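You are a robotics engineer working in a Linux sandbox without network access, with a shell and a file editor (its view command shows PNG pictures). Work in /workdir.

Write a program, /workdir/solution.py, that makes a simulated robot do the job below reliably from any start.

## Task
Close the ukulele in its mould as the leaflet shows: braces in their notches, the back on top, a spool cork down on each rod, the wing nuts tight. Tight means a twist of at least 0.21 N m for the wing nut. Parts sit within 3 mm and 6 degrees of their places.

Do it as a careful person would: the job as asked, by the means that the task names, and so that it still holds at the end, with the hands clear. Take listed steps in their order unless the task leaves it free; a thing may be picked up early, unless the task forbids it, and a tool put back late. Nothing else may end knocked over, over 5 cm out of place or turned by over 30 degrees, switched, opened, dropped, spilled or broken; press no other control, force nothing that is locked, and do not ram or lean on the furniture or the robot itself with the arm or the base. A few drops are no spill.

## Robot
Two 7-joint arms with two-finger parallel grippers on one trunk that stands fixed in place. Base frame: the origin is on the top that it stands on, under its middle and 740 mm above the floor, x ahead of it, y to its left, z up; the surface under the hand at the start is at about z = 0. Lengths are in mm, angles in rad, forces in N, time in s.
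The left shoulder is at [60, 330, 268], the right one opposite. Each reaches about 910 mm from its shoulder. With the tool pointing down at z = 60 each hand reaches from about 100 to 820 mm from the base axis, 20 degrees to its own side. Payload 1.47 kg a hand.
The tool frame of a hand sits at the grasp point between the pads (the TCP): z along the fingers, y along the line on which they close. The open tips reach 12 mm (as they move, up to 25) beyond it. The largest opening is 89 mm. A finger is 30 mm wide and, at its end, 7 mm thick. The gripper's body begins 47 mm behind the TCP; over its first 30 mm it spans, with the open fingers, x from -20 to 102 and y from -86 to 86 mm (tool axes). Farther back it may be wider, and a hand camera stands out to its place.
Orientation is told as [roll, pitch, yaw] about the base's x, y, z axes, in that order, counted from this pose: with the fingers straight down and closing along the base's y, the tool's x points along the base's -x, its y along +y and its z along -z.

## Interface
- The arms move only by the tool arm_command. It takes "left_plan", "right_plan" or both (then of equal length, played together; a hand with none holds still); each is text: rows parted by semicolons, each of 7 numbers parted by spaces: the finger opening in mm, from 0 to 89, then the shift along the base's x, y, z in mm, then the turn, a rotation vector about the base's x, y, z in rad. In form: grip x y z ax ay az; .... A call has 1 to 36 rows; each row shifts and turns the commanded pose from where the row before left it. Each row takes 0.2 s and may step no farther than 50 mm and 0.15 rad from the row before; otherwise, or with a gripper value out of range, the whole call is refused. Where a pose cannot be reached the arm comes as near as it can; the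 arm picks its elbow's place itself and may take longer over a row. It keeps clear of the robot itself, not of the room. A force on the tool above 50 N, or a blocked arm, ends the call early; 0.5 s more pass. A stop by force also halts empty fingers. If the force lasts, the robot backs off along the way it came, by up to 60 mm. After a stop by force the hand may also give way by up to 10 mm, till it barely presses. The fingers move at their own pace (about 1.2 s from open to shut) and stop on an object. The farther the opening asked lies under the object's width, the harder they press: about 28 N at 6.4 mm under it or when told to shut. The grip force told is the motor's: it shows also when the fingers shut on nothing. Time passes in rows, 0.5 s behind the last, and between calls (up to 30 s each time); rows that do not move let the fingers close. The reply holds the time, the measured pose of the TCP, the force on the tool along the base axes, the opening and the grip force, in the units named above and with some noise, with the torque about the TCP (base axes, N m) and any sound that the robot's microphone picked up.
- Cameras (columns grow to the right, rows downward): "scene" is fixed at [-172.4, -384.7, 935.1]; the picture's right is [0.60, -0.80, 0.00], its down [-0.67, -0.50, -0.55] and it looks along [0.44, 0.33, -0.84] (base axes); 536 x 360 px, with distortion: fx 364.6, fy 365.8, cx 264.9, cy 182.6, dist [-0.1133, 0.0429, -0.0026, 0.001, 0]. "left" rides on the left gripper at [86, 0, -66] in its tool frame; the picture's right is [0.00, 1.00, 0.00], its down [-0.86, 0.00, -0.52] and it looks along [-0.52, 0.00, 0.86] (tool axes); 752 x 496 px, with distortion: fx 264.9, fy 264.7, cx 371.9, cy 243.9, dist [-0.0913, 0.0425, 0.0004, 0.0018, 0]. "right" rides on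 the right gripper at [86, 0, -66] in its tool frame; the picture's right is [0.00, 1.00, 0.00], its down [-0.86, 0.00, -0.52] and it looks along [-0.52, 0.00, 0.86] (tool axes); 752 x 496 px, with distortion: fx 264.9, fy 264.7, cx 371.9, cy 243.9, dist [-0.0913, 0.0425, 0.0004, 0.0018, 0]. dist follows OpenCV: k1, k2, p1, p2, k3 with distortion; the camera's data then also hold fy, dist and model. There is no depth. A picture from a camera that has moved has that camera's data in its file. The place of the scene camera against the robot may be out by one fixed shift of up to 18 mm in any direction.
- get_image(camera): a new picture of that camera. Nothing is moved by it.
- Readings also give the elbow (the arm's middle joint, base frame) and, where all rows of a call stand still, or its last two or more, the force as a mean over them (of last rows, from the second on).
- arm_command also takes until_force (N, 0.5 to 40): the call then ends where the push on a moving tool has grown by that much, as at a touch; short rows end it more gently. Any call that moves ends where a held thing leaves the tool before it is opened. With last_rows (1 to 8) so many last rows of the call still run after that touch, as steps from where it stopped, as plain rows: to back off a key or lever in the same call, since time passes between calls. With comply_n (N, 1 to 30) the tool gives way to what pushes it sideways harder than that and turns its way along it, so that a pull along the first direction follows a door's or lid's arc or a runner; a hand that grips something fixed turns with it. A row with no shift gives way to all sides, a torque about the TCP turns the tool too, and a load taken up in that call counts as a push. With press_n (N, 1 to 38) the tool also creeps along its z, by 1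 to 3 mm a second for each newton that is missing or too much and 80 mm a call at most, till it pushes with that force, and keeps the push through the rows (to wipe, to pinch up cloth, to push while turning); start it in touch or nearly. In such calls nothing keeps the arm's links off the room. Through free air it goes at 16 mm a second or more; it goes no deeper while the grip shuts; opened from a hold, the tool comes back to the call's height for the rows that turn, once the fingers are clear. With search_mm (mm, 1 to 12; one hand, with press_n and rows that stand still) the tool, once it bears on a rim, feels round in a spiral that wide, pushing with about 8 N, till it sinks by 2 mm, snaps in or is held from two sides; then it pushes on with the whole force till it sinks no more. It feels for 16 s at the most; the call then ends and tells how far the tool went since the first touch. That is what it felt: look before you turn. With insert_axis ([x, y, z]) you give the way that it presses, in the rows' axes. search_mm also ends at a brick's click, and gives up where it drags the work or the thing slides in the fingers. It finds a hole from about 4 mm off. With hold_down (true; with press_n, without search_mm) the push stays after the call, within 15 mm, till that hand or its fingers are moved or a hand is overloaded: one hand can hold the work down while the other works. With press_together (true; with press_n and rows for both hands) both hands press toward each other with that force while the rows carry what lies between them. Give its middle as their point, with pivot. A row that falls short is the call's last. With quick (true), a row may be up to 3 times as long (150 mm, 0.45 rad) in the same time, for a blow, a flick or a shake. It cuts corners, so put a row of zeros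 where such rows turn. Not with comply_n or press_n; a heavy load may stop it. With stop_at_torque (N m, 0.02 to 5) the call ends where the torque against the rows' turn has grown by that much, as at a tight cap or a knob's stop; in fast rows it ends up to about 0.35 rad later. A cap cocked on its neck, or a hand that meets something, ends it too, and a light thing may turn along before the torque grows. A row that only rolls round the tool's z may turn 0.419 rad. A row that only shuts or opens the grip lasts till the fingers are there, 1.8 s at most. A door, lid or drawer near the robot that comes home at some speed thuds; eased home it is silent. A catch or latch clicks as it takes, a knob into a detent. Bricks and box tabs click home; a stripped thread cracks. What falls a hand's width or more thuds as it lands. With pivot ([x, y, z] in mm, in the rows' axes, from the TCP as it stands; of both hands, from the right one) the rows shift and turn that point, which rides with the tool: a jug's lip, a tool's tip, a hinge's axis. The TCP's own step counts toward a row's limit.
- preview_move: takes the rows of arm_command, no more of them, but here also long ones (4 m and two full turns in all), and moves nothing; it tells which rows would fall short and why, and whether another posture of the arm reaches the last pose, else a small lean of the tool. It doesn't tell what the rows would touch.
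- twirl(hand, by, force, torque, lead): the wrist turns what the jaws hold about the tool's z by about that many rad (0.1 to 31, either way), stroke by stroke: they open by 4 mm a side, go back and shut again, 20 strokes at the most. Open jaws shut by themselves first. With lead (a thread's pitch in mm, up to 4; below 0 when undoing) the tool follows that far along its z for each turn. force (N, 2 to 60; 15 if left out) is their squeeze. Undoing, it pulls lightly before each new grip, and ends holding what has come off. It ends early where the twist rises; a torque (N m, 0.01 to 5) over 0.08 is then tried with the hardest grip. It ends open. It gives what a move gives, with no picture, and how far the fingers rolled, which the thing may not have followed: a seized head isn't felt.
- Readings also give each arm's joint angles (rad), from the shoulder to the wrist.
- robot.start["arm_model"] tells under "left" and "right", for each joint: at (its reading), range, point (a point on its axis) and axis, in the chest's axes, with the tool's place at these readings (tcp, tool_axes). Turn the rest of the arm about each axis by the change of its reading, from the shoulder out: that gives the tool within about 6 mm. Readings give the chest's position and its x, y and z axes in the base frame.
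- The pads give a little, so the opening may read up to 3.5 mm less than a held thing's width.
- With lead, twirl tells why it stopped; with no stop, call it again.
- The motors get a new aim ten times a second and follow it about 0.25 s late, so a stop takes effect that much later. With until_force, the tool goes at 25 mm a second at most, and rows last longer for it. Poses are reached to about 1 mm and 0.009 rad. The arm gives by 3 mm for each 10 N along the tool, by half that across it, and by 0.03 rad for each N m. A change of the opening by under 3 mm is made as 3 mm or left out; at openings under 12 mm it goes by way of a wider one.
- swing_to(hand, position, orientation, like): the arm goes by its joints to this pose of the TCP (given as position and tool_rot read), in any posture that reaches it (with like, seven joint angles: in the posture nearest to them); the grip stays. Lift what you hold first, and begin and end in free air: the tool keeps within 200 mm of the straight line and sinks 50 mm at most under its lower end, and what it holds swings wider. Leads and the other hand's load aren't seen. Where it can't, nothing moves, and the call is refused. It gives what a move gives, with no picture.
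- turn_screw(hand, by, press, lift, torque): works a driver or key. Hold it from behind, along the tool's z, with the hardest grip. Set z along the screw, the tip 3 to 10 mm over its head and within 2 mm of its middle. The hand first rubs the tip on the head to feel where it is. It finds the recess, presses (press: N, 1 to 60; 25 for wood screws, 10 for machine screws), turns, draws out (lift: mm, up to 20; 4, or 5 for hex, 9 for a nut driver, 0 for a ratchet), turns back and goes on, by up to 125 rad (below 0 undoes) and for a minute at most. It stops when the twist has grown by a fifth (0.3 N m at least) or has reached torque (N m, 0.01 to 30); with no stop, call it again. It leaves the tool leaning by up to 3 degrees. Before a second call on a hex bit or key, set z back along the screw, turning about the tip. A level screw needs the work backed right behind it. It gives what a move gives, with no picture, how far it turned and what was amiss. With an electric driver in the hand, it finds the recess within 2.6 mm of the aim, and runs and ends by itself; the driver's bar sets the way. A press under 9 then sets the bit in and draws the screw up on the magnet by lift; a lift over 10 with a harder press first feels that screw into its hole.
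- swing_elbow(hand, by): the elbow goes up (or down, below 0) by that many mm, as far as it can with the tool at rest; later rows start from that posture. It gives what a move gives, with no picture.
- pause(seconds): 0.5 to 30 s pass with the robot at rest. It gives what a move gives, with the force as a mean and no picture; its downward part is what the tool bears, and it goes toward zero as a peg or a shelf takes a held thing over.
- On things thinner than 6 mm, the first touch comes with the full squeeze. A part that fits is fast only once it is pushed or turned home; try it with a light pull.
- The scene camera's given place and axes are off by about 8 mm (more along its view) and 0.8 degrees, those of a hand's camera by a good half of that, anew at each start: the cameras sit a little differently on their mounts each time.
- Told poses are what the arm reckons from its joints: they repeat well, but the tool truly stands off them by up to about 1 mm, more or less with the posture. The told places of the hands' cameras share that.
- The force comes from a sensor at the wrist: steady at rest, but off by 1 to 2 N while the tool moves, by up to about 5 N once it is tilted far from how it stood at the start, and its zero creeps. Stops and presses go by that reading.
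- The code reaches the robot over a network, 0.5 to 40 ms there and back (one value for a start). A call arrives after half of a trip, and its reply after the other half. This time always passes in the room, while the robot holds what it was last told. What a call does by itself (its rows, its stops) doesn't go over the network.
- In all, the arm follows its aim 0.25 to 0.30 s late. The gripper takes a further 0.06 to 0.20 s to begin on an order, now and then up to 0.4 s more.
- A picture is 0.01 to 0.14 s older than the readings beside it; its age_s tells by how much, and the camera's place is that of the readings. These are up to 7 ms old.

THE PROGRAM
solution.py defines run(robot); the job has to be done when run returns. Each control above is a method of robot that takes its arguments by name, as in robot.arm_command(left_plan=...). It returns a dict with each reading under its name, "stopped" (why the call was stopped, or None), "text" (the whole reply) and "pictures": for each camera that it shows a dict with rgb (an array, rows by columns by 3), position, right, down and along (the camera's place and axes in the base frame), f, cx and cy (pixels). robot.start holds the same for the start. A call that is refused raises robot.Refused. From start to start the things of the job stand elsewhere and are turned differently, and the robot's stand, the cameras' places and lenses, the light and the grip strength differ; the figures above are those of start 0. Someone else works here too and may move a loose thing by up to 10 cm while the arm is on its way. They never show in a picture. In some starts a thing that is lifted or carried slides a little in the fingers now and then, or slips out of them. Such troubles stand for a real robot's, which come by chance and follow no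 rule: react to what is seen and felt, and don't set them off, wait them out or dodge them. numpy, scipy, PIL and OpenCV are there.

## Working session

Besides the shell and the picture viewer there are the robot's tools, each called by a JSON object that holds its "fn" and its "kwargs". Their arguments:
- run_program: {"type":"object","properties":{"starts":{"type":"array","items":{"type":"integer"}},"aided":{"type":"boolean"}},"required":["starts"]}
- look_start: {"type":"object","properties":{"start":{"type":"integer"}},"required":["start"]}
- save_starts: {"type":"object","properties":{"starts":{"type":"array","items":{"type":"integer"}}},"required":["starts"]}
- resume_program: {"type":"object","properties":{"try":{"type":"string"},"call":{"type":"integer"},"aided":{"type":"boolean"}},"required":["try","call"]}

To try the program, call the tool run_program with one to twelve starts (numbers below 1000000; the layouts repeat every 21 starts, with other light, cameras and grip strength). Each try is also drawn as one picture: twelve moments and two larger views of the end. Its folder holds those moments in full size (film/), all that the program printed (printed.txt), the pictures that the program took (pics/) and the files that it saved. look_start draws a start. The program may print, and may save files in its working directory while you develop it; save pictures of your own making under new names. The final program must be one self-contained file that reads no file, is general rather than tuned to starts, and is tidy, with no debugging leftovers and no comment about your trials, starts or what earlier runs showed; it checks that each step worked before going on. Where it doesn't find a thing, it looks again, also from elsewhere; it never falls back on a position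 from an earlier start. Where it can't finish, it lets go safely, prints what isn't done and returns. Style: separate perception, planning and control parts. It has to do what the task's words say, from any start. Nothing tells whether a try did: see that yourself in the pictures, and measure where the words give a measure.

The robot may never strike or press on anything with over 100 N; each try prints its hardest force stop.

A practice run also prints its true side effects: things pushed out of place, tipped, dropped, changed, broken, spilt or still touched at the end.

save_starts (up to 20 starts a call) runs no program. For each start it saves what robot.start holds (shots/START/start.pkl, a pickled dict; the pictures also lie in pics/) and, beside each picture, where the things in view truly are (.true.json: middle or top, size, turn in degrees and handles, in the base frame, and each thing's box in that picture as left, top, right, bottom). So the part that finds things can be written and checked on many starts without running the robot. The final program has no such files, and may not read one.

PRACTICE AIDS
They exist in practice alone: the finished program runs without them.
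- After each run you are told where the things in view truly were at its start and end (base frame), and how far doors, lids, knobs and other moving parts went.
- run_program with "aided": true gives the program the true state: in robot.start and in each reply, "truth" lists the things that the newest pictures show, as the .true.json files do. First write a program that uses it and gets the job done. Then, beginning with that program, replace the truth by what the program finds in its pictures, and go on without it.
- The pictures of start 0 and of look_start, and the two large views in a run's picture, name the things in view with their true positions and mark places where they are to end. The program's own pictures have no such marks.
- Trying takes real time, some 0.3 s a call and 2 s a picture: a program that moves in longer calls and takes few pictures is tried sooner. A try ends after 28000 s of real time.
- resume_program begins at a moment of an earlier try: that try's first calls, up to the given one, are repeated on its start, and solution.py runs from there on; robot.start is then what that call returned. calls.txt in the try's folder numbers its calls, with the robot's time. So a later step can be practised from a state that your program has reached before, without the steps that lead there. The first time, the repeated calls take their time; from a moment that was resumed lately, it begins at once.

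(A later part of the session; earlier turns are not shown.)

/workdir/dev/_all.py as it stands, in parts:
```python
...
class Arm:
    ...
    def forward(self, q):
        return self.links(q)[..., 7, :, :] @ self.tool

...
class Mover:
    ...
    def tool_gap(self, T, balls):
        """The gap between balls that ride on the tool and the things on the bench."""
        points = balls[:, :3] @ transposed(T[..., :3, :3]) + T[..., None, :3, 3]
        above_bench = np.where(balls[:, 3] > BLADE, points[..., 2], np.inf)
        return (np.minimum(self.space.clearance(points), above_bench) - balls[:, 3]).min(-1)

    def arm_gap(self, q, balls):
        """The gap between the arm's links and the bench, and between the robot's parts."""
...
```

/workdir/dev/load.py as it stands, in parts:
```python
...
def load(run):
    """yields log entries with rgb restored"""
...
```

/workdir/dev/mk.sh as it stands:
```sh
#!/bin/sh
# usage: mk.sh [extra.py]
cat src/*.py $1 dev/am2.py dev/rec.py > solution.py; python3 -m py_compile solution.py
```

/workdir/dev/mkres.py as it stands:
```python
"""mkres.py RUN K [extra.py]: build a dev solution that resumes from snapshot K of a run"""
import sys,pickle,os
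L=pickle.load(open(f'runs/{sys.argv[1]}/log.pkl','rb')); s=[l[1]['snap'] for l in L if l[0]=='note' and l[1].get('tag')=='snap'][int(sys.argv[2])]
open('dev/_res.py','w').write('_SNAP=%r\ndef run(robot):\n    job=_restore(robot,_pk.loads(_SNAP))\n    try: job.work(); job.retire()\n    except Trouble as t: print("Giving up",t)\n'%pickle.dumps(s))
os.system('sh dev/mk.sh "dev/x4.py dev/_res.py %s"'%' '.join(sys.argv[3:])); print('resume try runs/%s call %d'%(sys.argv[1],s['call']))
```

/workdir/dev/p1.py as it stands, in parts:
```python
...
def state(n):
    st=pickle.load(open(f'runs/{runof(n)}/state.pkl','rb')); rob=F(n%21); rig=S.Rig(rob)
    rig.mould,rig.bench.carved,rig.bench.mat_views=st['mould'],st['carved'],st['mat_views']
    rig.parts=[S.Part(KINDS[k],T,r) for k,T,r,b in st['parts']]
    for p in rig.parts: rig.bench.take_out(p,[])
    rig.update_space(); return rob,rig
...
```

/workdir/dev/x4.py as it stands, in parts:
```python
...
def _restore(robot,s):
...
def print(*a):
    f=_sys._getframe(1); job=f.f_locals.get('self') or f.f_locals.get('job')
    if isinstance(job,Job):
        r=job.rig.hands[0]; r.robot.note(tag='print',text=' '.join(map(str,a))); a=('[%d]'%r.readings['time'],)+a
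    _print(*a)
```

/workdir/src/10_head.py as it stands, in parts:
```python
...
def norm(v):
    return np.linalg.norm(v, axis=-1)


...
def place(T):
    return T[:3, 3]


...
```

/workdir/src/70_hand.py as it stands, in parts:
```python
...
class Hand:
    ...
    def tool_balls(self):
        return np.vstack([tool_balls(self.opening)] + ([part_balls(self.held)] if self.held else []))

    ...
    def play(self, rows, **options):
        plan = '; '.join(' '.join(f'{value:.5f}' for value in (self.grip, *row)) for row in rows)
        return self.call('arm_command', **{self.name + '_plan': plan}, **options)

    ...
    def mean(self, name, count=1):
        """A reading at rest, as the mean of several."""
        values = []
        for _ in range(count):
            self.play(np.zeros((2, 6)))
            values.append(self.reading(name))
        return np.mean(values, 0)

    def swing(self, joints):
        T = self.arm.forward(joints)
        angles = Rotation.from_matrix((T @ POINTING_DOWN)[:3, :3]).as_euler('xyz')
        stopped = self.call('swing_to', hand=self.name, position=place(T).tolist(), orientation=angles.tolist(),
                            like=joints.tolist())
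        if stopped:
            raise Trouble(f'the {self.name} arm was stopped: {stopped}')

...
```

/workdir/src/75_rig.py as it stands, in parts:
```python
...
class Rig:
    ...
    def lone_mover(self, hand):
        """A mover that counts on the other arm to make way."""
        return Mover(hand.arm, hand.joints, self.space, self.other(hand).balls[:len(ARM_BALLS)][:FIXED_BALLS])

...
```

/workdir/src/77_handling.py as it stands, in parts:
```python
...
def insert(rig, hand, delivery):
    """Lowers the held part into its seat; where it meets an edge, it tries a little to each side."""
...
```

```bash
cd /workdir && export OMP_NUM_THREADS=1 OPENBLAS_NUM_THREADS=1 && python3 dev/lg.py 015_start25 238 275 | cut -c1-170;  python3 dev/lg.py 015_start25 488 505| cut -c1-170; python3 dev/lg.py 015_start35 150 174 | cut -c1-170 | head -24; python3 dev/lg.py 015_start24 345 412 | cut -c1-150 | grep -v "d\[.* [3-5]\.[0-9]\] a"
```

```text
238.4 l arm 1 g24 d[0. 0. 0.] a0.00  -> [358.5  81.8  86.1] y0.00 o24.0 F[-0.1  0.1  0.1] Tz0.00 
239.9 l arm 4 g24 d[-1.  -0.4 90.6] a-0.00  -> [357.3  81.  176.3] y0.00 o24.0 F[-0.2  0.2  0. ] Tz-0.01 
   look insert 136
240 snap4 back0 [350 426] l c1.4 seat
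241.4 l arm 1 g44 d[0. 0. 0.] a0.00  -> [357.3  81.  176.2] y0.00 o44.1 F[-0.2  0.   0. ] Tz0.00 
244.4 l swi  -> [341.4 426.3 121.5] y-3.12 o44.1 F[-0.5  0.   0.4] Tz0.00 
   look pick 139
245.5 l arm 2 g44 d[  1.5  -1.4 -46.4] a-0.01  -> [343.2 423.3  75.4] y-3.13 o44.1 F[-0.1 -0.2  0. ] Tz0.01 
   look pick 141
247.9 l arm 9 g44 d[ -0.3   1.6 -42.3] a0.01 until=4 -> [343.3 425.8  32.7] y-3.12 o44.1 F[-0.1  0.   0.4] Tz0.00 
249.3 l arm 1 g0 d[0. 0. 0.] a0.00  -> [343.3 425.8  32.7] y-3.13 o0.0 F[-0.2 -0.1  0.2] Tz0.00 
250.9 l arm 1 g44 d[0. 0. 0.] a0.00  -> [343.3 425.8  32.7] y-3.13 o44.4 F[-0.1  0.   0.1] Tz0.00 
251   !! the fingers missed the back
254.5 l arm 8 g44 d[ 0.  0. 75.] a0.00 until=15 -> [343.  425.  108.4] y-3.13 o44.4 F[-0.3  0.1  0. ] Tz-0.01 
254 snap5 back0 [351 425] l c1.1 seat
255.6 l swi  -> [343.1 424.7 123.2] y-3.13 o44.4 F[-0.5  0.1  0.1] Tz-0.01 
   look pick 147
256   !! the back is not where it was
259.7 l swi  -> [445.7 382.7 226.6] y-0.74 o44.4 F[-0.6  0.   0.2] Tz-0.02 
   look view 149
266.4 l swi  -> [321.6 516.1 228.9] y1.45 o44.4 F[-0.3  0.   0.4] Tz0.01 
   look view 151
266 snap6 back0 [433 438] l c0.9 seat
271.2 l swi  -> [425.  437.6 122.7] y3.14 o44.4 F[-0.3  0.   0.2] Tz-0.01 
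   look pick 153
272.2 l arm 2 g44 d[  0.5   0.5 -47.6] a-0.00  -> [425.6 438.9  75.3] y-3.14 o44.4 F[-0.1 -0.1  0.4] Tz0.00 
   look pick 155
274.7 l arm 9 g44 d[ -0.1  -0.8 -42.3] a-0.00 until=4 -> [425.4 437.8  32.6] y3.13 o44.4 F[-0.1 -0.2  0.3] Tz0.00 
488.1 l swi  -> [429.3 219.  222.3] y1.04 o2.7 F[ 0.  -0.1 -0.2] Tz0.00 
489.0 l arm 2 g0 d[ -0.3   0.4 -44.8] a0.00  -> [428.2 220.1 176.5] y1.05 o2.7 F[-0.5 -0.1 -0.3] Tz0.00 
   look come_over_seat 305
490.3 l arm 2 g0 d[  0.8  -0.7 -38. ] a-0.00  -> [429.5 219.5 139.5] y1.04 o2.7 F[-0.3  0.  -0.2] Tz0.00 
   look come_over_seat 307
492.5 l arm 9 g0 d[ -0.5  -0.1 -11. ] a0.00 until=3 -> [429.4 217.3 132.2] y1.05 o2.7 F[-0.4 -2.5 -0.3] Tz0.02  the force on the tool changed by as much as was asked; the
495.8 l arm 9 g0 d[ 0.   0.  -1.3] a-3.14  -> [429.5 219.5 132.3] y-1.20 o2.7 F[1.9 2.9 6.5] Tz-0.01 
496.8 l arm 2 g0 d[0. 0. 0.] a0.00  -> [429.5 219.5 132.3] y-1.20 o2.7 F[2.  3.4 6.6] Tz0.02 
498.2 l arm 4 g0 d[0.  0.  2.5] a0.00  -> [429.5 219.5 132.3] y-1.20 o2.7 F[3.3 2.7 2. ] Tz0.02 
498.9 l arm 1 g0 d[ 0.   0.  -2.5] a0.00  -> [429.5 219.5 132.3] y-1.20 o2.7 F[2.  2.9 6.5] Tz0.02 
500.7 l arm 1 g42 d[0. 0. 0.] a0.00  -> [429.6 219.4 132.2] y-1.20 o42.0 F[ 0.   0.  -0.1] Tz0.00 
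502.9 l arm 8 g42 d[-0.6  0.  -7. ] a3.14  -> [428.4 218.8 123.4] y1.94 o42.0 F[-0.3  0.   0.1] Tz0.00 
504.5 l arm 1 g0 d[0. 0. 0.] a0.00  -> [429.8 219.4 123.7] y1.94 o13.5 F[ 3.1  1.  -0.3] Tz0.01 
316 arm_command REFUSED row 1 steps farther than a row can; nothing moved
504   !! arm_command was refused: row 1 steps farther than a row can; nothing moved
150.6 l swi  -> [358.  563.9 176.5] y-0.00 o7.1 F[ 0.  -0.3 -0.2] Tz0.01 
151.6 l arm 2 g0 d[  0.    0.2 -32.5] a0.00  -> [358.  564.4 144.3] y-0.00 o6.8 F[-0.2 -0.2 -0.2] Tz0.01 
   look come_over_seat 76
152.6 l arm 2 g0 d[  0.   -0.3 -39.3] a0.00  -> [358.  564.5 105.1] y-0.00 o6.8 F[-0.4 -0.3 -0.3] Tz0.00 
   look come_over_seat 78
155.4 l arm 11 g0 d[  0.   -0.4 -23.1] a0.00 until=5 -> [358.3 564.1  87. ] y-0.00 o7.1 F[ 0.1 -0.5 -0.2] Tz0.00  the force on the tool changed by as much as was asked; t
156.6 l arm 1 g24 d[0. 0. 0.] a0.00  -> [358.2 564.1  87. ] y-0.00 o24.1 F[ 0.1 -0.5 -0.2] Tz0.01 
157.8 l arm 3 g24 d[-0.3  0.  89.7] a0.00  -> [357.2 563.8 176.6] y-0.00 o24.1 F[ 0.  -0.3 -0.4] Tz0.01 
   look insert 82
158 snap2 long brace0 [170 538] l c3.6 seat
161.9 l swi  -> [334.3 752.7 268.2] y2.73 o24.1 F[ 0.3  0.3 -0.2] Tz0.04 
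164.6 l swi  -> [168.6 535.4 126.4] y-0.28 o24.1 F[ 0.1 -0.7 -0.5] Tz0.03 
   look pick 85
165.8 l arm 2 g24 d[  0.9   3.6 -48. ] a-0.01  -> [170.2 539.3  77.5] y-0.27 o24.1 F[ 0.  -0.2 -0.2] Tz0.01 
   look pick 87
168.3 l arm 9 g24 d[  0.   -1.5 -43.8] a0.01 until=4 -> [169.7 538.   34.1] y-0.27 o24.1 F[ 0.1 -0.1 -0.2] Tz0.01 
169.7 l arm 1 g0 d[0. 0. 0.] a0.00  -> [169.7 538.   34.1] y-0.27 o7.1 F[ 0.1 -0.2 -0.2] Tz0.01 
171.2 l arm 4 g0 d[ 0.  0. 90.] a0.00  -> [169.3 537.5 124.8] y-0.27 o7.1 F[ 0.2 -0.4 -0.7] Tz0.01 
   look pick 91
173.5 l swi  -> [433.  527.9 240.8] y1.04 o7.1 F[ 0.1 -0.4 -0.9] Tz0.04 
93 swing_to REFUSED it found no way there; nothing moved
94 swing_to REFUSED it found no way there; nothing moved
95 swing_to REFUSED it found no way there; nothing moved
96 swing_to REFUSED it found no way there; nothing moved
346.1 l arm 3 g55 d[-1.1  0.3 89.8] a-0.01  -> [429.2 119.4 190.9] y2.62 o54.8 F[-0.3  0.3 -0.5] Tz0.00 
   look insert 225
346 snap8 spool0 [ 422 -143] r c1.7 seat
349.6 r swi  -> [ 422.4 -142.2  118.9] y1.77 o55.2 F[-0.1  0.2  0. ] Tz0.01 
   look pick 227
350.6 r arm 2 g55 d[  1.2   0.9 -48.4] a-0.01  -> [ 422.6 -141.7   70. ] y1.76 o55.2 F[-0.5  0.3 -0.2] Tz0.01 
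   look pick 229
353.0 r arm 9 g55 d[  0.9   0.  -41.2] a-0.02 until=4 -> [ 424.1 -141.8   29.6] y1.75 o55.2 F[ 0.2  0.2 -0.1] Tz0.01 
354.6 r arm 1 g0 d[0. 0. 0.] a0.00  -> [ 424.  -141.9   29.4] y1.75 o37.2 F[-0.1  0.1  0.2] Tz0.01 
356.0 r arm 4 g0 d[ 0.  0. 90.] a0.00  -> [ 423.5 -142.1  118.8] y1.75 o37.2 F[-0.5  0.3 -0.2] Tz0.01 
   look pick 233
358.5 l swi  -> [440.  329.7 397.9] y3.14 o54.8 F[-0.2  0.1 -0.1] Tz-0.01 
361.1 r swi  -> [447.7 -14.5 191.2] y-2.62 o37.2 F[-0.1  0.3 -0.6] Tz0.01 
361.9 r arm 1 g0 d[  1.1  -0.3 -20.2] a0.00  -> [449.2 -14.7 170.9] y-2.62 o37.2 F[ 0.  -0.2 -0.3] Tz-0.01 
   look come_over_seat 237
362.9 r arm 2 g0 d[ -0.4  -0.1 -38.9] a0.00  -> [448.6 -15.9 132. ] y-2.62 o37.2 F[-0.1  0.3 -0.1] Tz0.01 
   look come_over_seat 239
364.7 r arm 15 g0 d[  0.2   1.1 -34. ] a0.00 until=5 -> [448.4 -14.2 124.9] y-2.62 o37.2 F[-1.1 -0.5 -0.1] Tz0.01  the force on the tool changed by as
366.9 r arm 14 g0 d[  0.5   0.8 -32.8] a-0.01 until=5 -> [449.8 -14.  125.5] y-2.62 o37.2 F[ 0.   0.  -0.1] Tz0.01  the force on the tool changed by a
369.3 r arm 14 g0 d[  0.3   0.7 -32.2] a0.00 until=5 -> [449.4 -14.1 124.3] y-2.62 o37.2 F[-0.5  0.3  0. ] Tz0.02  the force on the tool changed by as
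371.7 r arm 14 g0 d[ -1.1   0.7 -32.1] a0.00 until=5 -> [449.3 -13.4 123.7] y-2.62 o36.3 F[ 1.6  0.5 -1. ] Tz0.01  the force on the tool changed by as
372.5 r arm 1 g0 d[-0.9 -0.7  6.3] a0.00  -> [447.5 -14.2 130.9] y-2.62 o36.3 F[-0.2  0.3  0.4] Tz0.01 
374.7 r arm 14 g0 d[  0.5  -0.6 -32.9] a0.00 until=5 -> [448.9 -14.  115.9] y-2.62 o36.3 F[ 2.9  3.2 -1.9] Tz0.02  the force on the tool changed by as
375.5 r arm 1 g0 d[-0.9 -0.8 14.1] a0.00  -> [446.5 -16.9 129.6] y-2.61 o36.3 F[-0.2  0.2  0.1] Tz-0.02 
377.9 r arm 14 g0 d[  1.9   1.4 -31.6] a-0.01 until=5 -> [449.1 -14.2 116.1] y-2.62 o36.3 F[-0.3  0.   0.2] Tz0.01  the force on the tool changed by a
378.6 r arm 1 g0 d[-0.7 -1.3 13.9] a0.00  -> [448.  -16.4 129.6] y-2.62 o36.3 F[-0.2 -0.1  0.3] Tz0.01 
381.0 r arm 14 g0 d[  1.2   0.9 -31.6] a0.00 until=5 -> [449.1 -14.2 115.8] y-2.61 o36.3 F[-0.7  0.2 -0.2] Tz0.01  the force on the tool changed by as
381.8 r arm 1 g0 d[ 0.1 -1.3 14.2] a-0.01  -> [449.2 -16.2 130. ] y-2.62 o36.3 F[-0.2  0.2  0.1] Tz0.03 
383.5 r arm 14 g0 d[  1.2   1.4 -32. ] a0.00 until=5 -> [450.9 -13.9 123.7] y-2.62 o36.3 F[-0.7  0.4  0.3] Tz0.02  the force on the tool changed by as
384.2 r arm 1 g0 d[-0.5 -0.9  6.3] a0.00  -> [450.9 -16.  130.1] y-2.61 o36.3 F[-0.4  0.1  0.1] Tz0.01 
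386.7 r arm 15 g0 d[ -0.8   2.1 -32.1] a-0.01 until=5 -> [449.2 -14.3 116.1] y-2.62 o36.3 F[-0.7 -0.1  0. ] Tz0.02  the force on the tool changed by a
387.4 r arm 1 g0 d[ 0.9  0.4 13.9] a0.00  -> [450.3 -12.6 129.8] y-2.62 o36.3 F[-0.3  0.4 -0.7] Tz0.03 
389.6 r arm 14 g0 d[ -1.   -0.7 -31.8] a0.00 until=5 -> [449.  -14.  115.8] y-2.61 o36.3 F[-0.4 -0.1  0.1] Tz0.02  the force on the tool changed by as
390.4 r arm 1 g0 d[ 0.3  0.7 14.2] a-0.01  -> [449.5 -13.2 129.9] y-2.62 o36.3 F[0.2 0.3 0. ] Tz0.02 
392.2 r arm 14 g0 d[ -1.2  -0.1 -31.9] a0.00 until=5 -> [449.5 -13.2 123.9] y-2.62 o36.3 F[ 0.1 -0.2  0.4] Tz0.02  the force on the tool changed by as
392.9 r arm 1 g0 d[-1.2 -0.1  6.1] a0.00  -> [447.1 -12.6 130.4] y-2.61 o36.3 F[ 0.  -0.3 -0.3] Tz0.02 
395.3 r arm 14 g0 d[  0.4  -1.3 -32.4] a-0.01 until=5 -> [448.9 -14.3 115.5] y-2.62 o36.3 F[0.8 0.3 0.4] Tz0.01  the force on the tool changed by as m
396.2 r arm 1 g0 d[-1.4  0.4 14.5] a0.00  -> [446.4 -14.  130.4] y-2.62 o36.3 F[-0.3  0.1 -0.3] Tz0.00 
398.5 r arm 14 g0 d[  0.8  -0.8 -32.4] a-0.00 until=5 -> [448.8 -14.5 115.7] y-2.61 o36.3 F[ 3.2  2.5 -2.1] Tz0.01  the force on the tool changed by a
399.4 r arm 1 g0 d[-1.6 -0.3 14.3] a-0.00  -> [445.4 -15.7 131.2] y-2.62 o36.1 F[ 0.   0.  -0.2] Tz0.01 
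401.4 r arm 15 g0 d[  2.1  -0.1 -33.2] a0.01 until=5 -> [448.9 -14.6 121.6] y-2.62 o36.1 F[ 1.6  1.8 -1.9] Tz0.02  the force on the tool changed by as
402.1 r arm 1 g0 d[-1.4 -1.2  8.4] a-0.00  -> [446.1 -16.7 131. ] y-2.61 o36.1 F[ 0.1  0.2 -0.2] Tz0.00 
404.7 r arm 15 g0 d[  2.2   0.4 -33. ] a-0.00 until=5 -> [448.7 -14.6 114.9] y-2.62 o36.1 F[ 2.2  3.2 -1.1] Tz0.01  the force on the tool changed by a
405.8 r arm 1 g0 d[-0.4 -1.7 15.1] a0.00  -> [448.1 -18.2 130.3] y-2.62 o36.1 F[-0.1  0.1 -0.2] Tz0.01 
408.4 r arm 15 g0 d[  1.2   1.9 -32.3] a-0.00 until=5 -> [448.8 -14.9 115.1] y-2.61 o36.1 F[ 0.3  1.7 -1.6] Tz0.01  the force on the tool changed by a
409.3 r arm 1 g0 d[ 0.5 -1.4 14.9] a-0.00  -> [449.9 -17.6 131.2] y-2.62 o36.1 F[-0.2  0.2 -0.1] Tz0.00 
411.2 r arm 15 g0 d[  0.2   1.8 -33.2] a0.00 until=5 -> [450.2 -14.4 124.1] y-2.62 o36.1 F[-1.   0.1  0.3] Tz0.02  the force on the tool changed by as
412   !! the spool does not go into its place
```

```bash
cd /workdir && export OMP_NUM_THREADS=1 OPENBLAS_NUM_THREADS=1 && cat > dev/tr.py <<'E'
import sys,pickle,numpy as np,glob
np.set_printoptions(precision=2,suppress=True,linewidth=200)
rec=[]
for run in sys.argv[1:]:
    L=pickle.load(open(f'/workdir/runs/{run}/log.pkl','rb')); aim={}; err={}; kind={}; last={}
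    for name,kw,r,_ in L:
        if name not in('swing_to','arm_command') or 'refused' in r: continue
        h=kw.get('hand') or ('left' if 'left_plan' in kw else 'right'); m=np.array(r[h+'_position'])
        if name=='swing_to': aim[h]=np.array(kw['position']); k='swing'; d=np.zeros(3); n=0
        else:
            R=np.array([x.split() for x in kw[h+'_plan'].split(';')],float); d=R[:,1:4].sum(0); n=len(R)
            if h not in aim: aim[h]=m-d
            aim[h]=aim[h]+d; k='still' if not d.any() else 'turn' if abs(R[:,6].sum())>1 else ('down' if d[2]<-5 else 'up' if d[2]>5 else 'small')+('F' if 'until_force' in kw else '')
            if r['stopped']: aim[h]=m.copy(); k='stop'
        e=m-aim[h]; rec.append((run,r['time'],h,kind.get(h),k,err.get(h,e*0),e,d,np.linalg.norm(r[h+'_contact_force']),n,np.array(r[h+'_joint angles']))); err[h]=e; kind[h]=k
import collections
G=collections.defaultdict(list)
for x in rec:
    if x[8]<1.5 and x[1]<520: G[(x[3],x[4])].append(np.r_[x[5],x[6]])
for k,v in G.items():
    v=np.array(v)
    if len(v)>5 and k[1]!='stop': print(k,len(v),'mean',v[:,3:].mean(0),'sd',v[:,3:].std(0),'sd change',(v[:,3:]-v[:,:3]).std(0),'max',abs(v[:,3:]).max(0))
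for x in [x for x in rec if x[0]==sys.argv[1] and 259<x[1]<330]: print(x[1],x[2][0],x[4],x[9],x[7],'e',x[6])
E
python3 dev/tr.py 015_start42 015_start24 015_start25
```

```text
('up', 'swing') 63 mean [-0.03  0.12  0.02] sd [0.37 0.42 0.36] sd change [0.55 0.6  0.51] max [0.99 1.05 1.07]
('still', 'swing') 25 mean [-0.05  0.12 -0.07] sd [0.4  0.56 0.33] sd change [0.62 0.69 0.46] max [0.99 1.46 0.78]
('swing', 'swing') 146 mean [-0.06  0.04 -0.09] sd [0.41 0.42 0.37] sd change [0.56 0.55 0.5 ] max [1.16 1.33 1.07]
('swing', 'still') 16 mean [ 0.04 -0.04 -0.16] sd [0.32 0.33 0.31] sd change [0.34 0.57 0.57] max [0.55 0.62 0.58]
('swing', 'down') 74 mean [ 0.03  0.03 -0.02] sd [0.4  0.38 0.4 ] sd change [0.5  0.59 0.51] max [1.48 0.85 1.2 ]
('down', 'downF') 37 mean [ 0.04 -0.07 -0.03] sd [0.32 0.31 0.27] sd change [0.5  0.44 0.43] max [0.91 0.62 0.68]
('downF', 'still') 37 mean [ 0.03 -0.02 -0.02] sd [0.32 0.31 0.27] sd change [0.14 0.21 0.21] max [0.91 0.58 0.66]
('still', 'up') 67 mean [-0.25  0.02  0.13] sd [0.41 0.5  0.42] sd change [0.37 0.48 0.45] max [1.33 1.12 1.17]
('down', 'down') 31 mean [-0.04  0.05 -0.01] sd [0.28 0.24 0.43] sd change [0.39 0.49 0.52] max [0.8  0.42 1.01]
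('stop', 'still') 31 mean [-0.08  0.1  -0.07] sd [0.22 0.29 0.08] sd change [0.22 0.29 0.08] max [0.9 1.2 0.3]
('stop', 'up') 30 mean [-0.47 -0.11  0.34] sd [0.72 0.92 0.48] sd change [0.72 0.92 0.48] max [1.82 2.07 1.35]
('up', 'still') 7 mean [-0.38  0.14 -0.08] sd [0.51 0.55 0.27] sd change [0.11 0.19 0.2 ] max [1.31 1.   0.53]
('stop', 'small') 17 mean [-0.28  0.33 -0.01] sd [0.45 0.54 0.49] sd change [0.45 0.54 0.49] max [1.01 1.27 0.87]
('still', 'turn') 8 mean [-0.6   0.15 -0.38] sd [0.63 0.7  0.63] sd change [0.8  0.57 0.62] max [1.95 1.47 1.32]
('turn', 'still') 8 mean [-0.26  0.07 -0.43] sd [1.01 0.35 0.71] sd change [0.46 0.25 0.08] max [1.85 0.74 1.52]
259.2 l up 4 [ 0.39  0.11 90.22] e [0.31 0.49 0.28]
260.9 l still 1 [0. 0. 0.] e [0.31 0.29 0.08]
264.1 l swing 0 [0. 0. 0.] e [ 0.3   0.16 -0.63]
265.2 l down 2 [  0.59   0.09 -47.21] e [ 0.22 -0.44  0.39]
267.6 l downF 9 [  0.18   0.46 -43.03] e [-0.36 -0.5  -0.68]
269.0 l still 1 [0. 0. 0.] e [-0.16 -0.3  -0.18]
270.4 l up 4 [ 0.  0. 90.] e [-0.06  0.1  -0.28]
272.4 l swing 0 [0. 0. 0.] e [ 0.38  0.32 -0.44]
273.2 l down 1 [ -0.61  -0.46 -21.63] e [-0.01 -0.22 -0.1 ]
274.2 l down 2 [  0.39   0.54 -39.33] e [-0.8   0.25 -0.37]
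275.9 l stop 15 [  0.79  -0.46 -33.73] e [0. 0. 0.]
276.7 l small 1 [-0.91  0.34  3.87] e [0.21 0.36 0.23]
278.0 l stop 14 [  0.59  -0.36 -32.23] e [0. 0. 0.]
278.8 l small 1 [0.29 0.44 4.17] e [0.21 0.56 0.53]
280.3 l stop 14 [ -0.61   0.13 -32.53] e [0. 0. 0.]
281.0 l small 1 [-0.21  0.73  3.87] e [-0.29  0.17 -0.57]
282.6 l stop 14 [ -0.51  -0.17 -31.43] e [0. 0. 0.]
283.4 l small 1 [-0.11  1.03  4.37] e [-0.39  1.27 -0.27]
285.0 l stop 14 [ -0.01  -1.96 -31.73] e [0. 0. 0.]
285.8 l small 1 [-0.51  0.64  4.57] e [-0.49  0.56 -0.87]
287.4 l stop 14 [  0.89  -1.26 -31.13] e [0. 0. 0.]
288.1 l small 1 [-0.31  0.34  4.87] e [ 0.51 -0.24  0.53]
291.5 l stop 14 [  0.29   0.24 -32.53] e [0. 0. 0.]
292.6 l still 1 [0. 0. 0.] e [0. 0. 0.]
294.1 l up 4 [ 0.71  1.17 91.13] e [0.29 0.43 0.67]
296.3 r still 1 [0. 0. 0.] e [-0.55 -0.62 -0.53]
300.2 r swing 0 [0. 0. 0.] e [-0.08 -0.2   0.39]
302.1 r swing 0 [0. 0. 0.] e [ 0.06 -0.13  0.49]
304.0 r swing 0 [0. 0. 0.] e [-0.19 -0.   -0.09]
305.0 r down 2 [  0.73  -0.7  -47.97] e [-0.11 -0.6  -0.52]
307.5 r downF 9 [ -0.24   0.69 -41.59] e [ 0.02 -0.29 -0.23]
309.4 r still 1 [0. 0. 0.] e [ 0.12 -0.19 -0.03]
310.8 r up 4 [ 0.  0. 90.] e [-0.58 -0.29 -0.13]
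312.9 l swing 0 [0. 0. 0.] e [-0.37  0.27 -0.1 ]
314.5 r swing 0 [0. 0. 0.] e [-0.21  0.45 -0.39]
317.2 r swing 0 [0. 0. 0.] e [-0.73  0.27  0.05]
317.9 r down 1 [  1.9   -0.45 -20.78] e [-0.23 -0.08  0.13]
319.0 r down 2 [ -0.5    0.35 -39.08] e [0.07 0.37 0.31]
322.6 r stop 15 [ -0.3   -0.45 -34.18] e [0. 0. 0.]
323.8 r still 1 [0. 0. 0.] e [0. 0. 0.]
325.1 r up 3 [-0.15 -0.14 89.83] e [-0.25 -0.16 -0.33]
328.9 r swing 0 [0. 0. 0.] e [0.47 0.88 0.3 ]
```

```bash
cd /workdir && export OMP_NUM_THREADS=1 OPENBLAS_NUM_THREADS=1 && python3 - <<'E'
import pickle,numpy as np,glob
np.set_printoptions(precision=2,suppress=True,linewidth=200)
for run in ('015_start35','015_start42','015_start24','015_start25'):
  L=pickle.load(open(f'/workdir/runs/{run}/log.pkl','rb')); k=0; last={}
  print(run,sum(l[0]=='swing_to' for l in L),sum(l[0]=='swing_to' and 'refused' in l[2] for l in L))
  for name,kw,r,_ in L:
    if name=='swing_to' and 'refused' in r and k<6:
        k+=1; h=kw['hand']; print(last['time'],h,'from',np.array(last[h+'_position']),np.array(last[h+'_joint angles']),'\n     to',np.array(kw['position']),np.array(kw['like']),np.array(kw['orientation']),r['refused'][:40])
    last.update(r)
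print(last['left_joint angles'], last["right joints allow a turn about the tool's z of"])
E
```

```text
015_start35 127 90
173.5 left from [433.  527.9 240.8] [-1.1  -0.25  0.14  2.56 -1.79 -0.58 -1.22] 
     to [356.27 429.81 180.15] [-0.33 -0.36  0.04  2.52 -0.04  1.13 -0.28] [ 0.   -0.15  3.14] it found no way there; nothing moved
173.5 left from [433.  527.9 240.8] [-1.1  -0.25  0.14  2.56 -1.79 -0.58 -1.22] 
     to [435.49 673.09 310.63] [-0.71 -0.31 -0.02  2.43 -0.78  0.34 -0.83] [-0.79 -0.17  2.46] it found no way there; nothing moved
173.5 left from [433.  527.9 240.8] [-1.1  -0.25  0.14  2.56 -1.79 -0.58 -1.22] 
     to [461.89 571.85 238.47] [-0.68 -0.32  0.14  2.59 -0.98  0.28 -0.79] [-0.7  -0.34  2.13] it found no way there; nothing moved
173.5 left from [433.  527.9 240.8] [-1.1  -0.25  0.14  2.56 -1.79 -0.58 -1.22] 
     to [356.27 429.81 180.15] [-0.33 -0.36  0.04  2.52 -0.04  1.13 -0.28] [ 0.   -0.15  3.14] it found no way there; nothing moved
173.5 left from [433.  527.9 240.8] [-1.1  -0.25  0.14  2.56 -1.79 -0.58 -1.22] 
     to [393.47 611.39 179.62] [-0.7  -0.27  0.05  2.64 -0.92  0.4  -0.61] [-0.56 -0.25  2.45] it found no way there; nothing moved
173.5 left from [433.  527.9 240.8] [-1.1  -0.25  0.14  2.56 -1.79 -0.58 -1.22] 
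     to [488.92 536.6  238.69] [-0.62 -0.3   0.19  2.55 -0.83  0.32 -0.76] [-0.68 -0.24  2.16] it found no way there; nothing moved
015_start42 126 0
015_start24 139 3
166.4 left from [-104.5  165.   575.9] [ 1.66 -0.97  0.52  1.83 -0.18  1.69  0.1 ] 
     to [-70.33 104.76 398.  ] [ 2.09 -0.69  0.01  2.14  0.    1.69 -0.  ] [0.   0.   1.05] it found no way there; nothing moved
167.4 left from [-102.6  131.   521.8] [ 1.8  -0.85  0.28  1.92  0.06  1.68  0.01] 
     to [-70.33 104.76 398.  ] [ 2.09 -0.69  0.01  2.14  0.    1.69 -0.  ] [0.   0.   1.05] it found no way there; nothing moved
168.4 left from [-49.  101.6 501.4] [ 1.91 -0.83  0.16  2.   -0.11  1.66 -0.04] 
     to [-70.33 104.76 398.  ] [ 2.09 -0.69  0.01  2.14  0.    1.69 -0.  ] [0.   0.   1.05] it found no way there; nothing moved
015_start25 125 0
[0.304, -0.166, -0.014, 2.468, 0.007, 0.838, -2.332] [5.934, -1.571]
```

View /workdir/runs/015_start35/film.png

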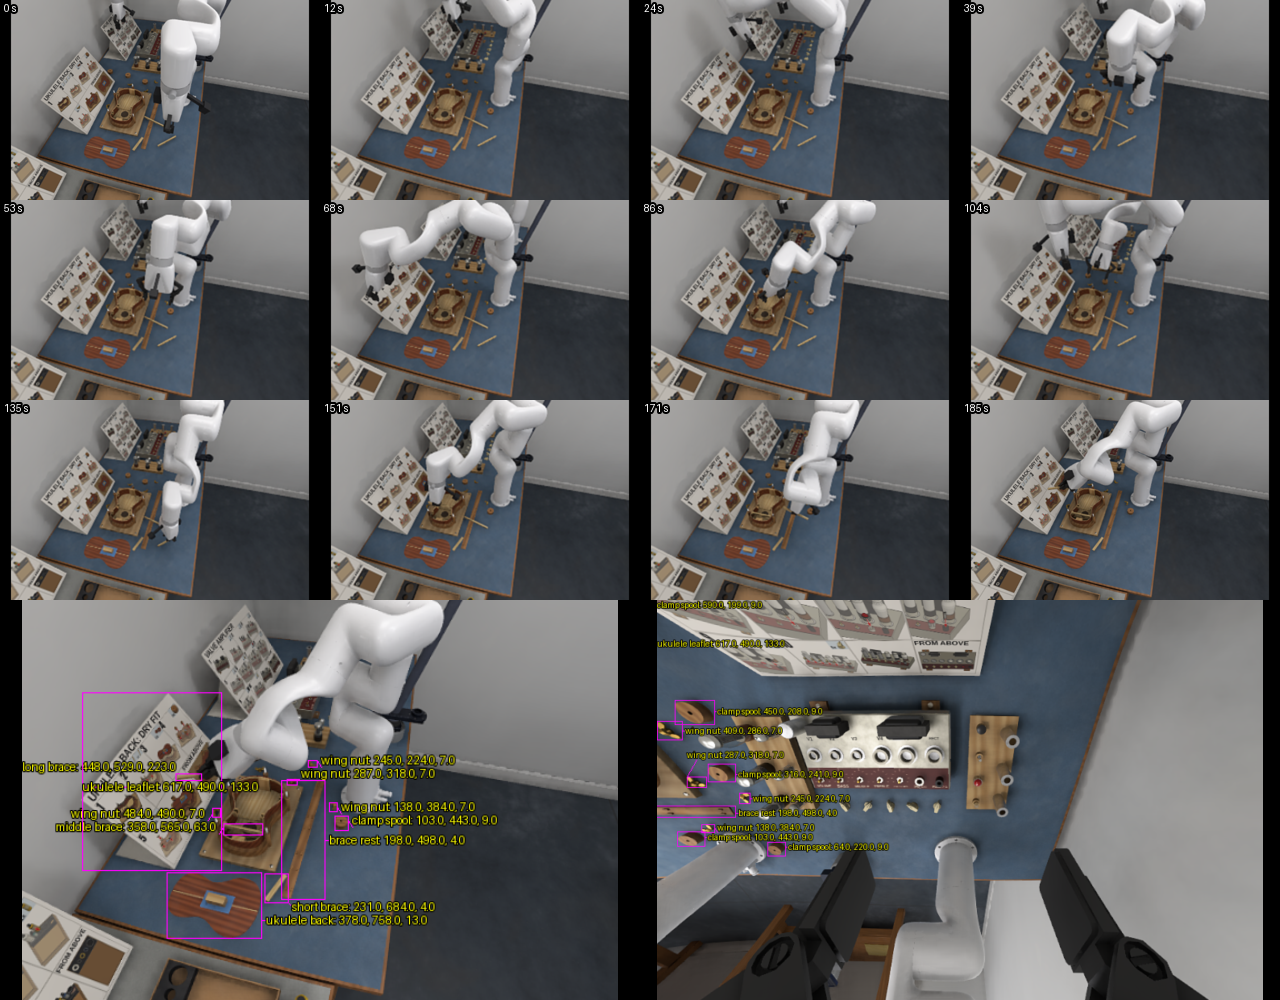

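```bash
cd /workdir && export OMP_NUM_THREADS=1 OPENBLAS_NUM_THREADS=1 && python3 - <<'E'
import pickle,numpy as np,glob
np.set_printoptions(precision=2,suppress=True,linewidth=200)
L=pickle.load(open(f'/workdir/runs/015_start35/log.pkl','rb')); last={}
Q=np.array([kw['like'] for name,kw,r,_ in L if 'refused' in r]); print(Q.min(0),Q.max(0)); print(Q[np.argsort(Q[:,5])[:6]])
S=[(kw,r) for name,kw,r,_ in L if name=='swing_to' and 'refused' not in r]
for kw,r in S[-3:]: print(np.array(kw['like']),np.array(r[kw['hand']+'_joint angles']),r['right_position'],r['left_tool_rot'])
print(S[-1][1]['text'])
# all swings that crossed q6=0
import collections; c=collections.Counter()
for run in glob.glob('/workdir/runs/01[2-5]_*/log.pkl'):
    last={}
    for name,kw,r,_ in pickle.load(open(run,'rb')):
        if name=='swing_to' and '015_start35' not in run:
            a=last[kw['hand']+'_joint angles'][5]; b=kw['like'][5]; c[(int(np.sign(a)),int(np.sign(b)),'refused' in r)]+=1
        last.update(r)
print(c)
E
```

```text
[-1.54 -0.36 -0.04  2.43 -1.01 -0.27 -0.83] [-0.33 -0.04  0.28  2.8  -0.04  1.13  1.04]
[[-1.28 -0.11  0.17  2.72 -0.67 -0.27  0.37]
 [-1.41 -0.14  0.06  2.76 -0.79 -0.26  0.38]
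 [-1.29 -0.23  0.13  2.8  -0.81 -0.2   0.23]
 [-1.38 -0.31  0.21  2.72 -0.74 -0.18  0.32]
 [-1.33 -0.18  0.1   2.71 -0.66 -0.17  0.51]
 [-1.32 -0.15  0.13  2.72 -1.01 -0.16 -0.17]]
[-1.22 -0.26  0.18  2.48 -1.43  0.2  -0.2 ] [-1.18 -0.26  0.15  2.48 -1.42  0.21 -0.22] [439.9, -328.7, 398.0] [-0.904, -0.22, 2.733]
[-1.76 -0.24  0.32  2.62 -2.71 -0.73 -2.04] [-1.68 -0.24  0.25  2.62 -2.73 -0.72 -2.01] [439.9, -328.7, 398.0] [0.095, -0.199, -0.279]
[-1.13 -0.25  0.17  2.56 -1.79 -0.59 -1.21] [-1.1  -0.25  0.14  2.56 -1.79 -0.58 -1.22] [439.9, -328.9, 398.0] [-0.588, -0.634, 1.04]
time: 173.5
left_position: [433.0, 527.9, 240.8]
left_tool_rot: [-0.588, -0.634, 1.04]
left_contact_force: [0.1, -0.4, -0.9]
left_ft_torque: [0.07, -0.11, 0.04]
left_opening: 7.1
left_finger_force: 26.3
left_joint angles: [-1.101, -0.251, 0.14, 2.562, -1.789, -0.585, -1.215]
left_elbow: [56.0, 307.0, 565.2]
right_position: [439.9, -328.9, 398.0]
right_tool_rot: [0.0, 0.0, 3.141]
right_contact_force: [-0.2, 0.4, -0.4]
right_ft_torque: [-0.07, -0.02, 0.0]
right_opening: 88.7
right_finger_force: 0.2
right_joint angles: [-0.016, -0.304, 0.014, 1.862, 0.003, 1.583, 0.0]
right_elbow: [22.9, -329.0, 563.0]
chest position: [-0.0, -0.0, 268.2]
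chest axes: [[1.0, 0.0, 0.0], [0.0, 1.0, 0.0], [0.0, 0.0, 1.0]]
Counter({(1, 1, False): 1193, (1, 1, True): 9})
```

```bash
cd /workdir && sed -n 90,94p runs/015_start35/calls.txt && cat > dev/y1.py <<'E'
def run(robot):
    s=_pk.loads(_SNAP); r0=dict(robot.start); job=_restore(robot,s); rig=job.rig; h=rig.hands[1]
    h.grip=0; h.play(np.zeros((1,6))); q0=h.joints; print(q0)
    def tr(q):
        try: h.swing(q); e=abs(h.joints-q).max(); t=h.readings['time']
        except Trouble: return 'NO'
        try: h.swing(q0); return 'ok%.2f'%e
        except Trouble: return 'ok%.2f but no way back'%e
    for j in range(7): print(j,[tr(q0+d*np.eye(7)[j]) for d in (-.3,.3)])
    g=np.array([-0.33,-0.36,0.04,2.52,-0.04,1.13,-0.28])
    for f in (.1,.25,.45,.7,1): print(f,(q0+f*(g-q0)).round(2),tr(q0+f*(g-q0)),h.joints)
E
python3 dev/mkres.py 015_start35 2 dev/y1.py
```

```text
90 171.2 s arm_command
91 171.2 s get_image
92 173.5 s swing_to
resume try runs/015_start35 call 82
```

{"fn": "resume_program", "kwargs": {"try": "runs/015_start35", "call": 92}}

```text
start 35: the program ran to its end; ended at 216 s after 36 calls; force stops 0; side effects: uke long is still touched; picture: runs/016_start35/film.png
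truly, at the start (base frame, mm): middle brace middle [85.0, 635.0, 7.0], turned 133.0 degrees; short brace middle [231.0, 684.0, 4.0], turned -153.0 degrees; long brace middle [170.0, 538.0, 10.0], turned 75.0 degrees; ukulele back middle [378.0, 758.0, 13.0], turned -180.0 degrees; clamp spool middle [103.0, 443.0, 9.0], turned -121.0 degrees; clamp spool middle [450.0, 208.0, 9.0], turned -112.0 degrees; clamp spool middle [316.0, 241.0, 9.0], turned -156.0 degrees; clamp spool middle [590.0, 199.0, 9.0], turned -158.0 degrees; wing nut middle [287.0, 318.0, 7.0], turned 45.0 degrees; wing nut middle [245.0, 224.0, 7.0], turned -30.0 degrees; wing nut middle [409.0, 286.0, 7.0], turned 21.0 degrees; wing nut middle [484.0, 490.0, 7.0], turned -101.0 degrees; wing nut middle [138.0, 384.0, 7.0], turned 125.0 degrees; amplifier leaflet middle [617.0, -160.0, 133.0], turned -90.0 degrees; small valve middle [418.0, 57.0, 43.0], turned -90.0 degrees; rectifier valve middle [418.0, 111.0, 57.0], turned -90.0 degrees
truly, at the end (base frame, mm): middle brace middle [358.0, 565.0, 63.0], turned -90.0 degrees; short brace middle [231.0, 684.0, 4.0], turned -153.0 degrees; long brace middle [448.0, 528.0, 223.0], turned 128.0 degrees; ukulele back middle [378.0, 758.0, 13.0], turned -180.0 degrees; clamp spool middle [103.0, 443.0, 9.0], turned -121.0 degrees; clamp spool middle [64.0, 220.0, 9.0], turned 106.0 degrees; clamp spool middle [450.0, 208.0, 9.0], turned -112.0 degrees; clamp spool middle [316.0, 241.0, 9.0], turned -156.0 degrees; clamp spool middle [590.0, 199.0, 9.0], turned -158.0 degrees; wing nut middle [287.0, 318.0, 7.0], turned 45.0 degrees; wing nut middle [245.0, 224.0, 7.0], turned -30.0 degrees; wing nut middle [409.0, 286.0, 7.0], turned 21.0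 degrees; wing nut middle [484.0, 490.0, 7.0], turned -101.0 degrees; wing nut middle [138.0, 384.0, 7.0], turned 125.0 degrees; ukulele leaflet middle [617.0, 490.0, 133.0], turned -90.0 degrees; brace rest middle [198.0, 498.0, 4.0], turned -90.0 degrees
[174] [-1.101 -0.251  0.14   2.564 -1.789 -0.585 -1.216]
[180] 0 ['ok0.05', 'ok0.03']
[185] 1 ['ok0.04', 'ok0.08']
[191] 2 ['ok0.03', 'ok0.05']
[198] 3 ['ok0.03', 'ok0.03']
[202] 4 ['ok0.02', 'ok0.05']
[207] 5 ['ok0.09', 'ok0.00']
[211] 6 ['ok0.07', 'ok0.04']
[213] 0.1 [-1.02 -0.26  0.13  2.56 -1.61 -0.41 -1.12] ok0.03 [-1.014 -0.251  0.059  2.567 -1.805 -0.564 -1.208]
[216] 0.25 [-0.91 -0.28  0.12  2.55 -1.35 -0.16 -0.98] ok0.05 [-1.054 -0.253  0.098  2.564 -1.799 -0.572 -1.203]
[216] 0.45 [-0.75 -0.3   0.1   2.54 -1.    0.19 -0.79] NO [-1.054 -0.253  0.098  2.564 -1.799 -0.572 -1.203]
[216] 0.7 [-0.56 -0.33  0.07  2.53 -0.56  0.62 -0.56] NO [-1.054 -0.253  0.098  2.564 -1.799 -0.572 -1.203]
[216] 1 [-0.33 -0.36  0.04  2.52 -0.04  1.13 -0.28] NO [-1.054 -0.253  0.098  2.564 -1.799 -0.572 -1.203]
real s 51 cpu 1
```

```bash
cd /workdir && export OMP_NUM_THREADS=1 OPENBLAS_NUM_THREADS=1 && python3 - <<'E'
import sys; sys.path.insert(0,'dev')
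from p1 import *
rob,rig=state(35); h=rig.hands[1]; m=rig.lone_mover(h); b=S.tool_balls(7)
q0=np.array([-1.101,-0.251,0.14,2.564,-1.789,-0.585,-1.216])
def show(q0,g):
    P=[]
    for f in np.linspace(0,1,7):
        q=q0+f*(g-q0); T=h.arm.forward(q); print('%.2f'%f,S.place(T).round(),'z axis',T[:3,2],'tilt %.0f'%np.degrees(np.arccos(-T[2,2])),'gaps %.0f %.0f'%(m.arm_gap(q,b),m.tool_gap(T,b)))
    print()
show(q0,np.array([-0.33,-0.36,0.04,2.52,-0.04,1.13,-0.28]))
show(q0,np.array([-1.28,-0.11,0.17,2.72,-0.67,-0.27,0.37]))
show(np.array([-1.68,-0.24,0.25,2.62,-2.73,-0.72,-2.01]),q0)
E
```

```text
0.00 [433. 527. 240.] z axis [ 0.73  0.14 -0.67] tilt 48 gaps 57 118
0.17 [465. 574. 260.] z axis [ 0.69  0.37 -0.62] tilt 52 gaps 57 129
0.33 [470. 605. 268.] z axis [ 0.56  0.53 -0.64] tilt 51 gaps 57 123
0.50 [455. 611. 256.] z axis [ 0.39  0.57 -0.72] tilt 44 gaps 57 130
0.67 [428. 585. 228.] z axis [ 0.2   0.49 -0.84] tilt 32 gaps 57 103
0.83 [394. 522. 197.] z axis [ 0.02  0.29 -0.96] tilt 17 gaps 57 84
1.00 [357. 428. 180.] z axis [-0.16  0.01 -0.99] tilt 9 gaps 57 78

0.00 [433. 527. 240.] z axis [ 0.73  0.14 -0.67] tilt 48 gaps 57 118
0.17 [438. 559. 241.] z axis [ 0.73  0.23 -0.64] tilt 50 gaps 57 116
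0.33 [434. 593. 237.] z axis [ 0.71  0.31 -0.63] tilt 51 gaps 57 116
0.50 [422. 628. 229.] z axis [ 0.67  0.4  -0.63] tilt 51 gaps 57 121
0.67 [402. 660. 215.] z axis [ 0.6   0.46 -0.65] tilt 49 gaps 57 126
0.83 [375. 688. 197.] z axis [ 0.52  0.51 -0.69] tilt 47 gaps 57 124
1.00 [342. 709. 175.] z axis [ 0.43  0.53 -0.73] tilt 43 gaps 57 112

0.00 [169. 538. 127.] z axis [ 0.21  0.05 -0.98] tilt 13 gaps 56 79
0.17 [218. 543. 138.] z axis [ 0.32  0.08 -0.95] tilt 19 gaps 56 47
0.33 [267. 545. 153.] z axis [ 0.42  0.1  -0.9 ] tilt 25 gaps 56 33
0.50 [313. 545. 171.] z axis [ 0.51  0.12 -0.85] tilt 31 gaps 56 50
0.67 [356. 541. 192.] z axis [ 0.59  0.13 -0.8 ] tilt 37 gaps 56 93
0.83 [396. 535. 216.] z axis [ 0.66  0.14 -0.74] tilt 43 gaps 56 94
1.00 [433. 527. 240.] z axis [ 0.73  0.14 -0.67] tilt 48 gaps 57 118
```

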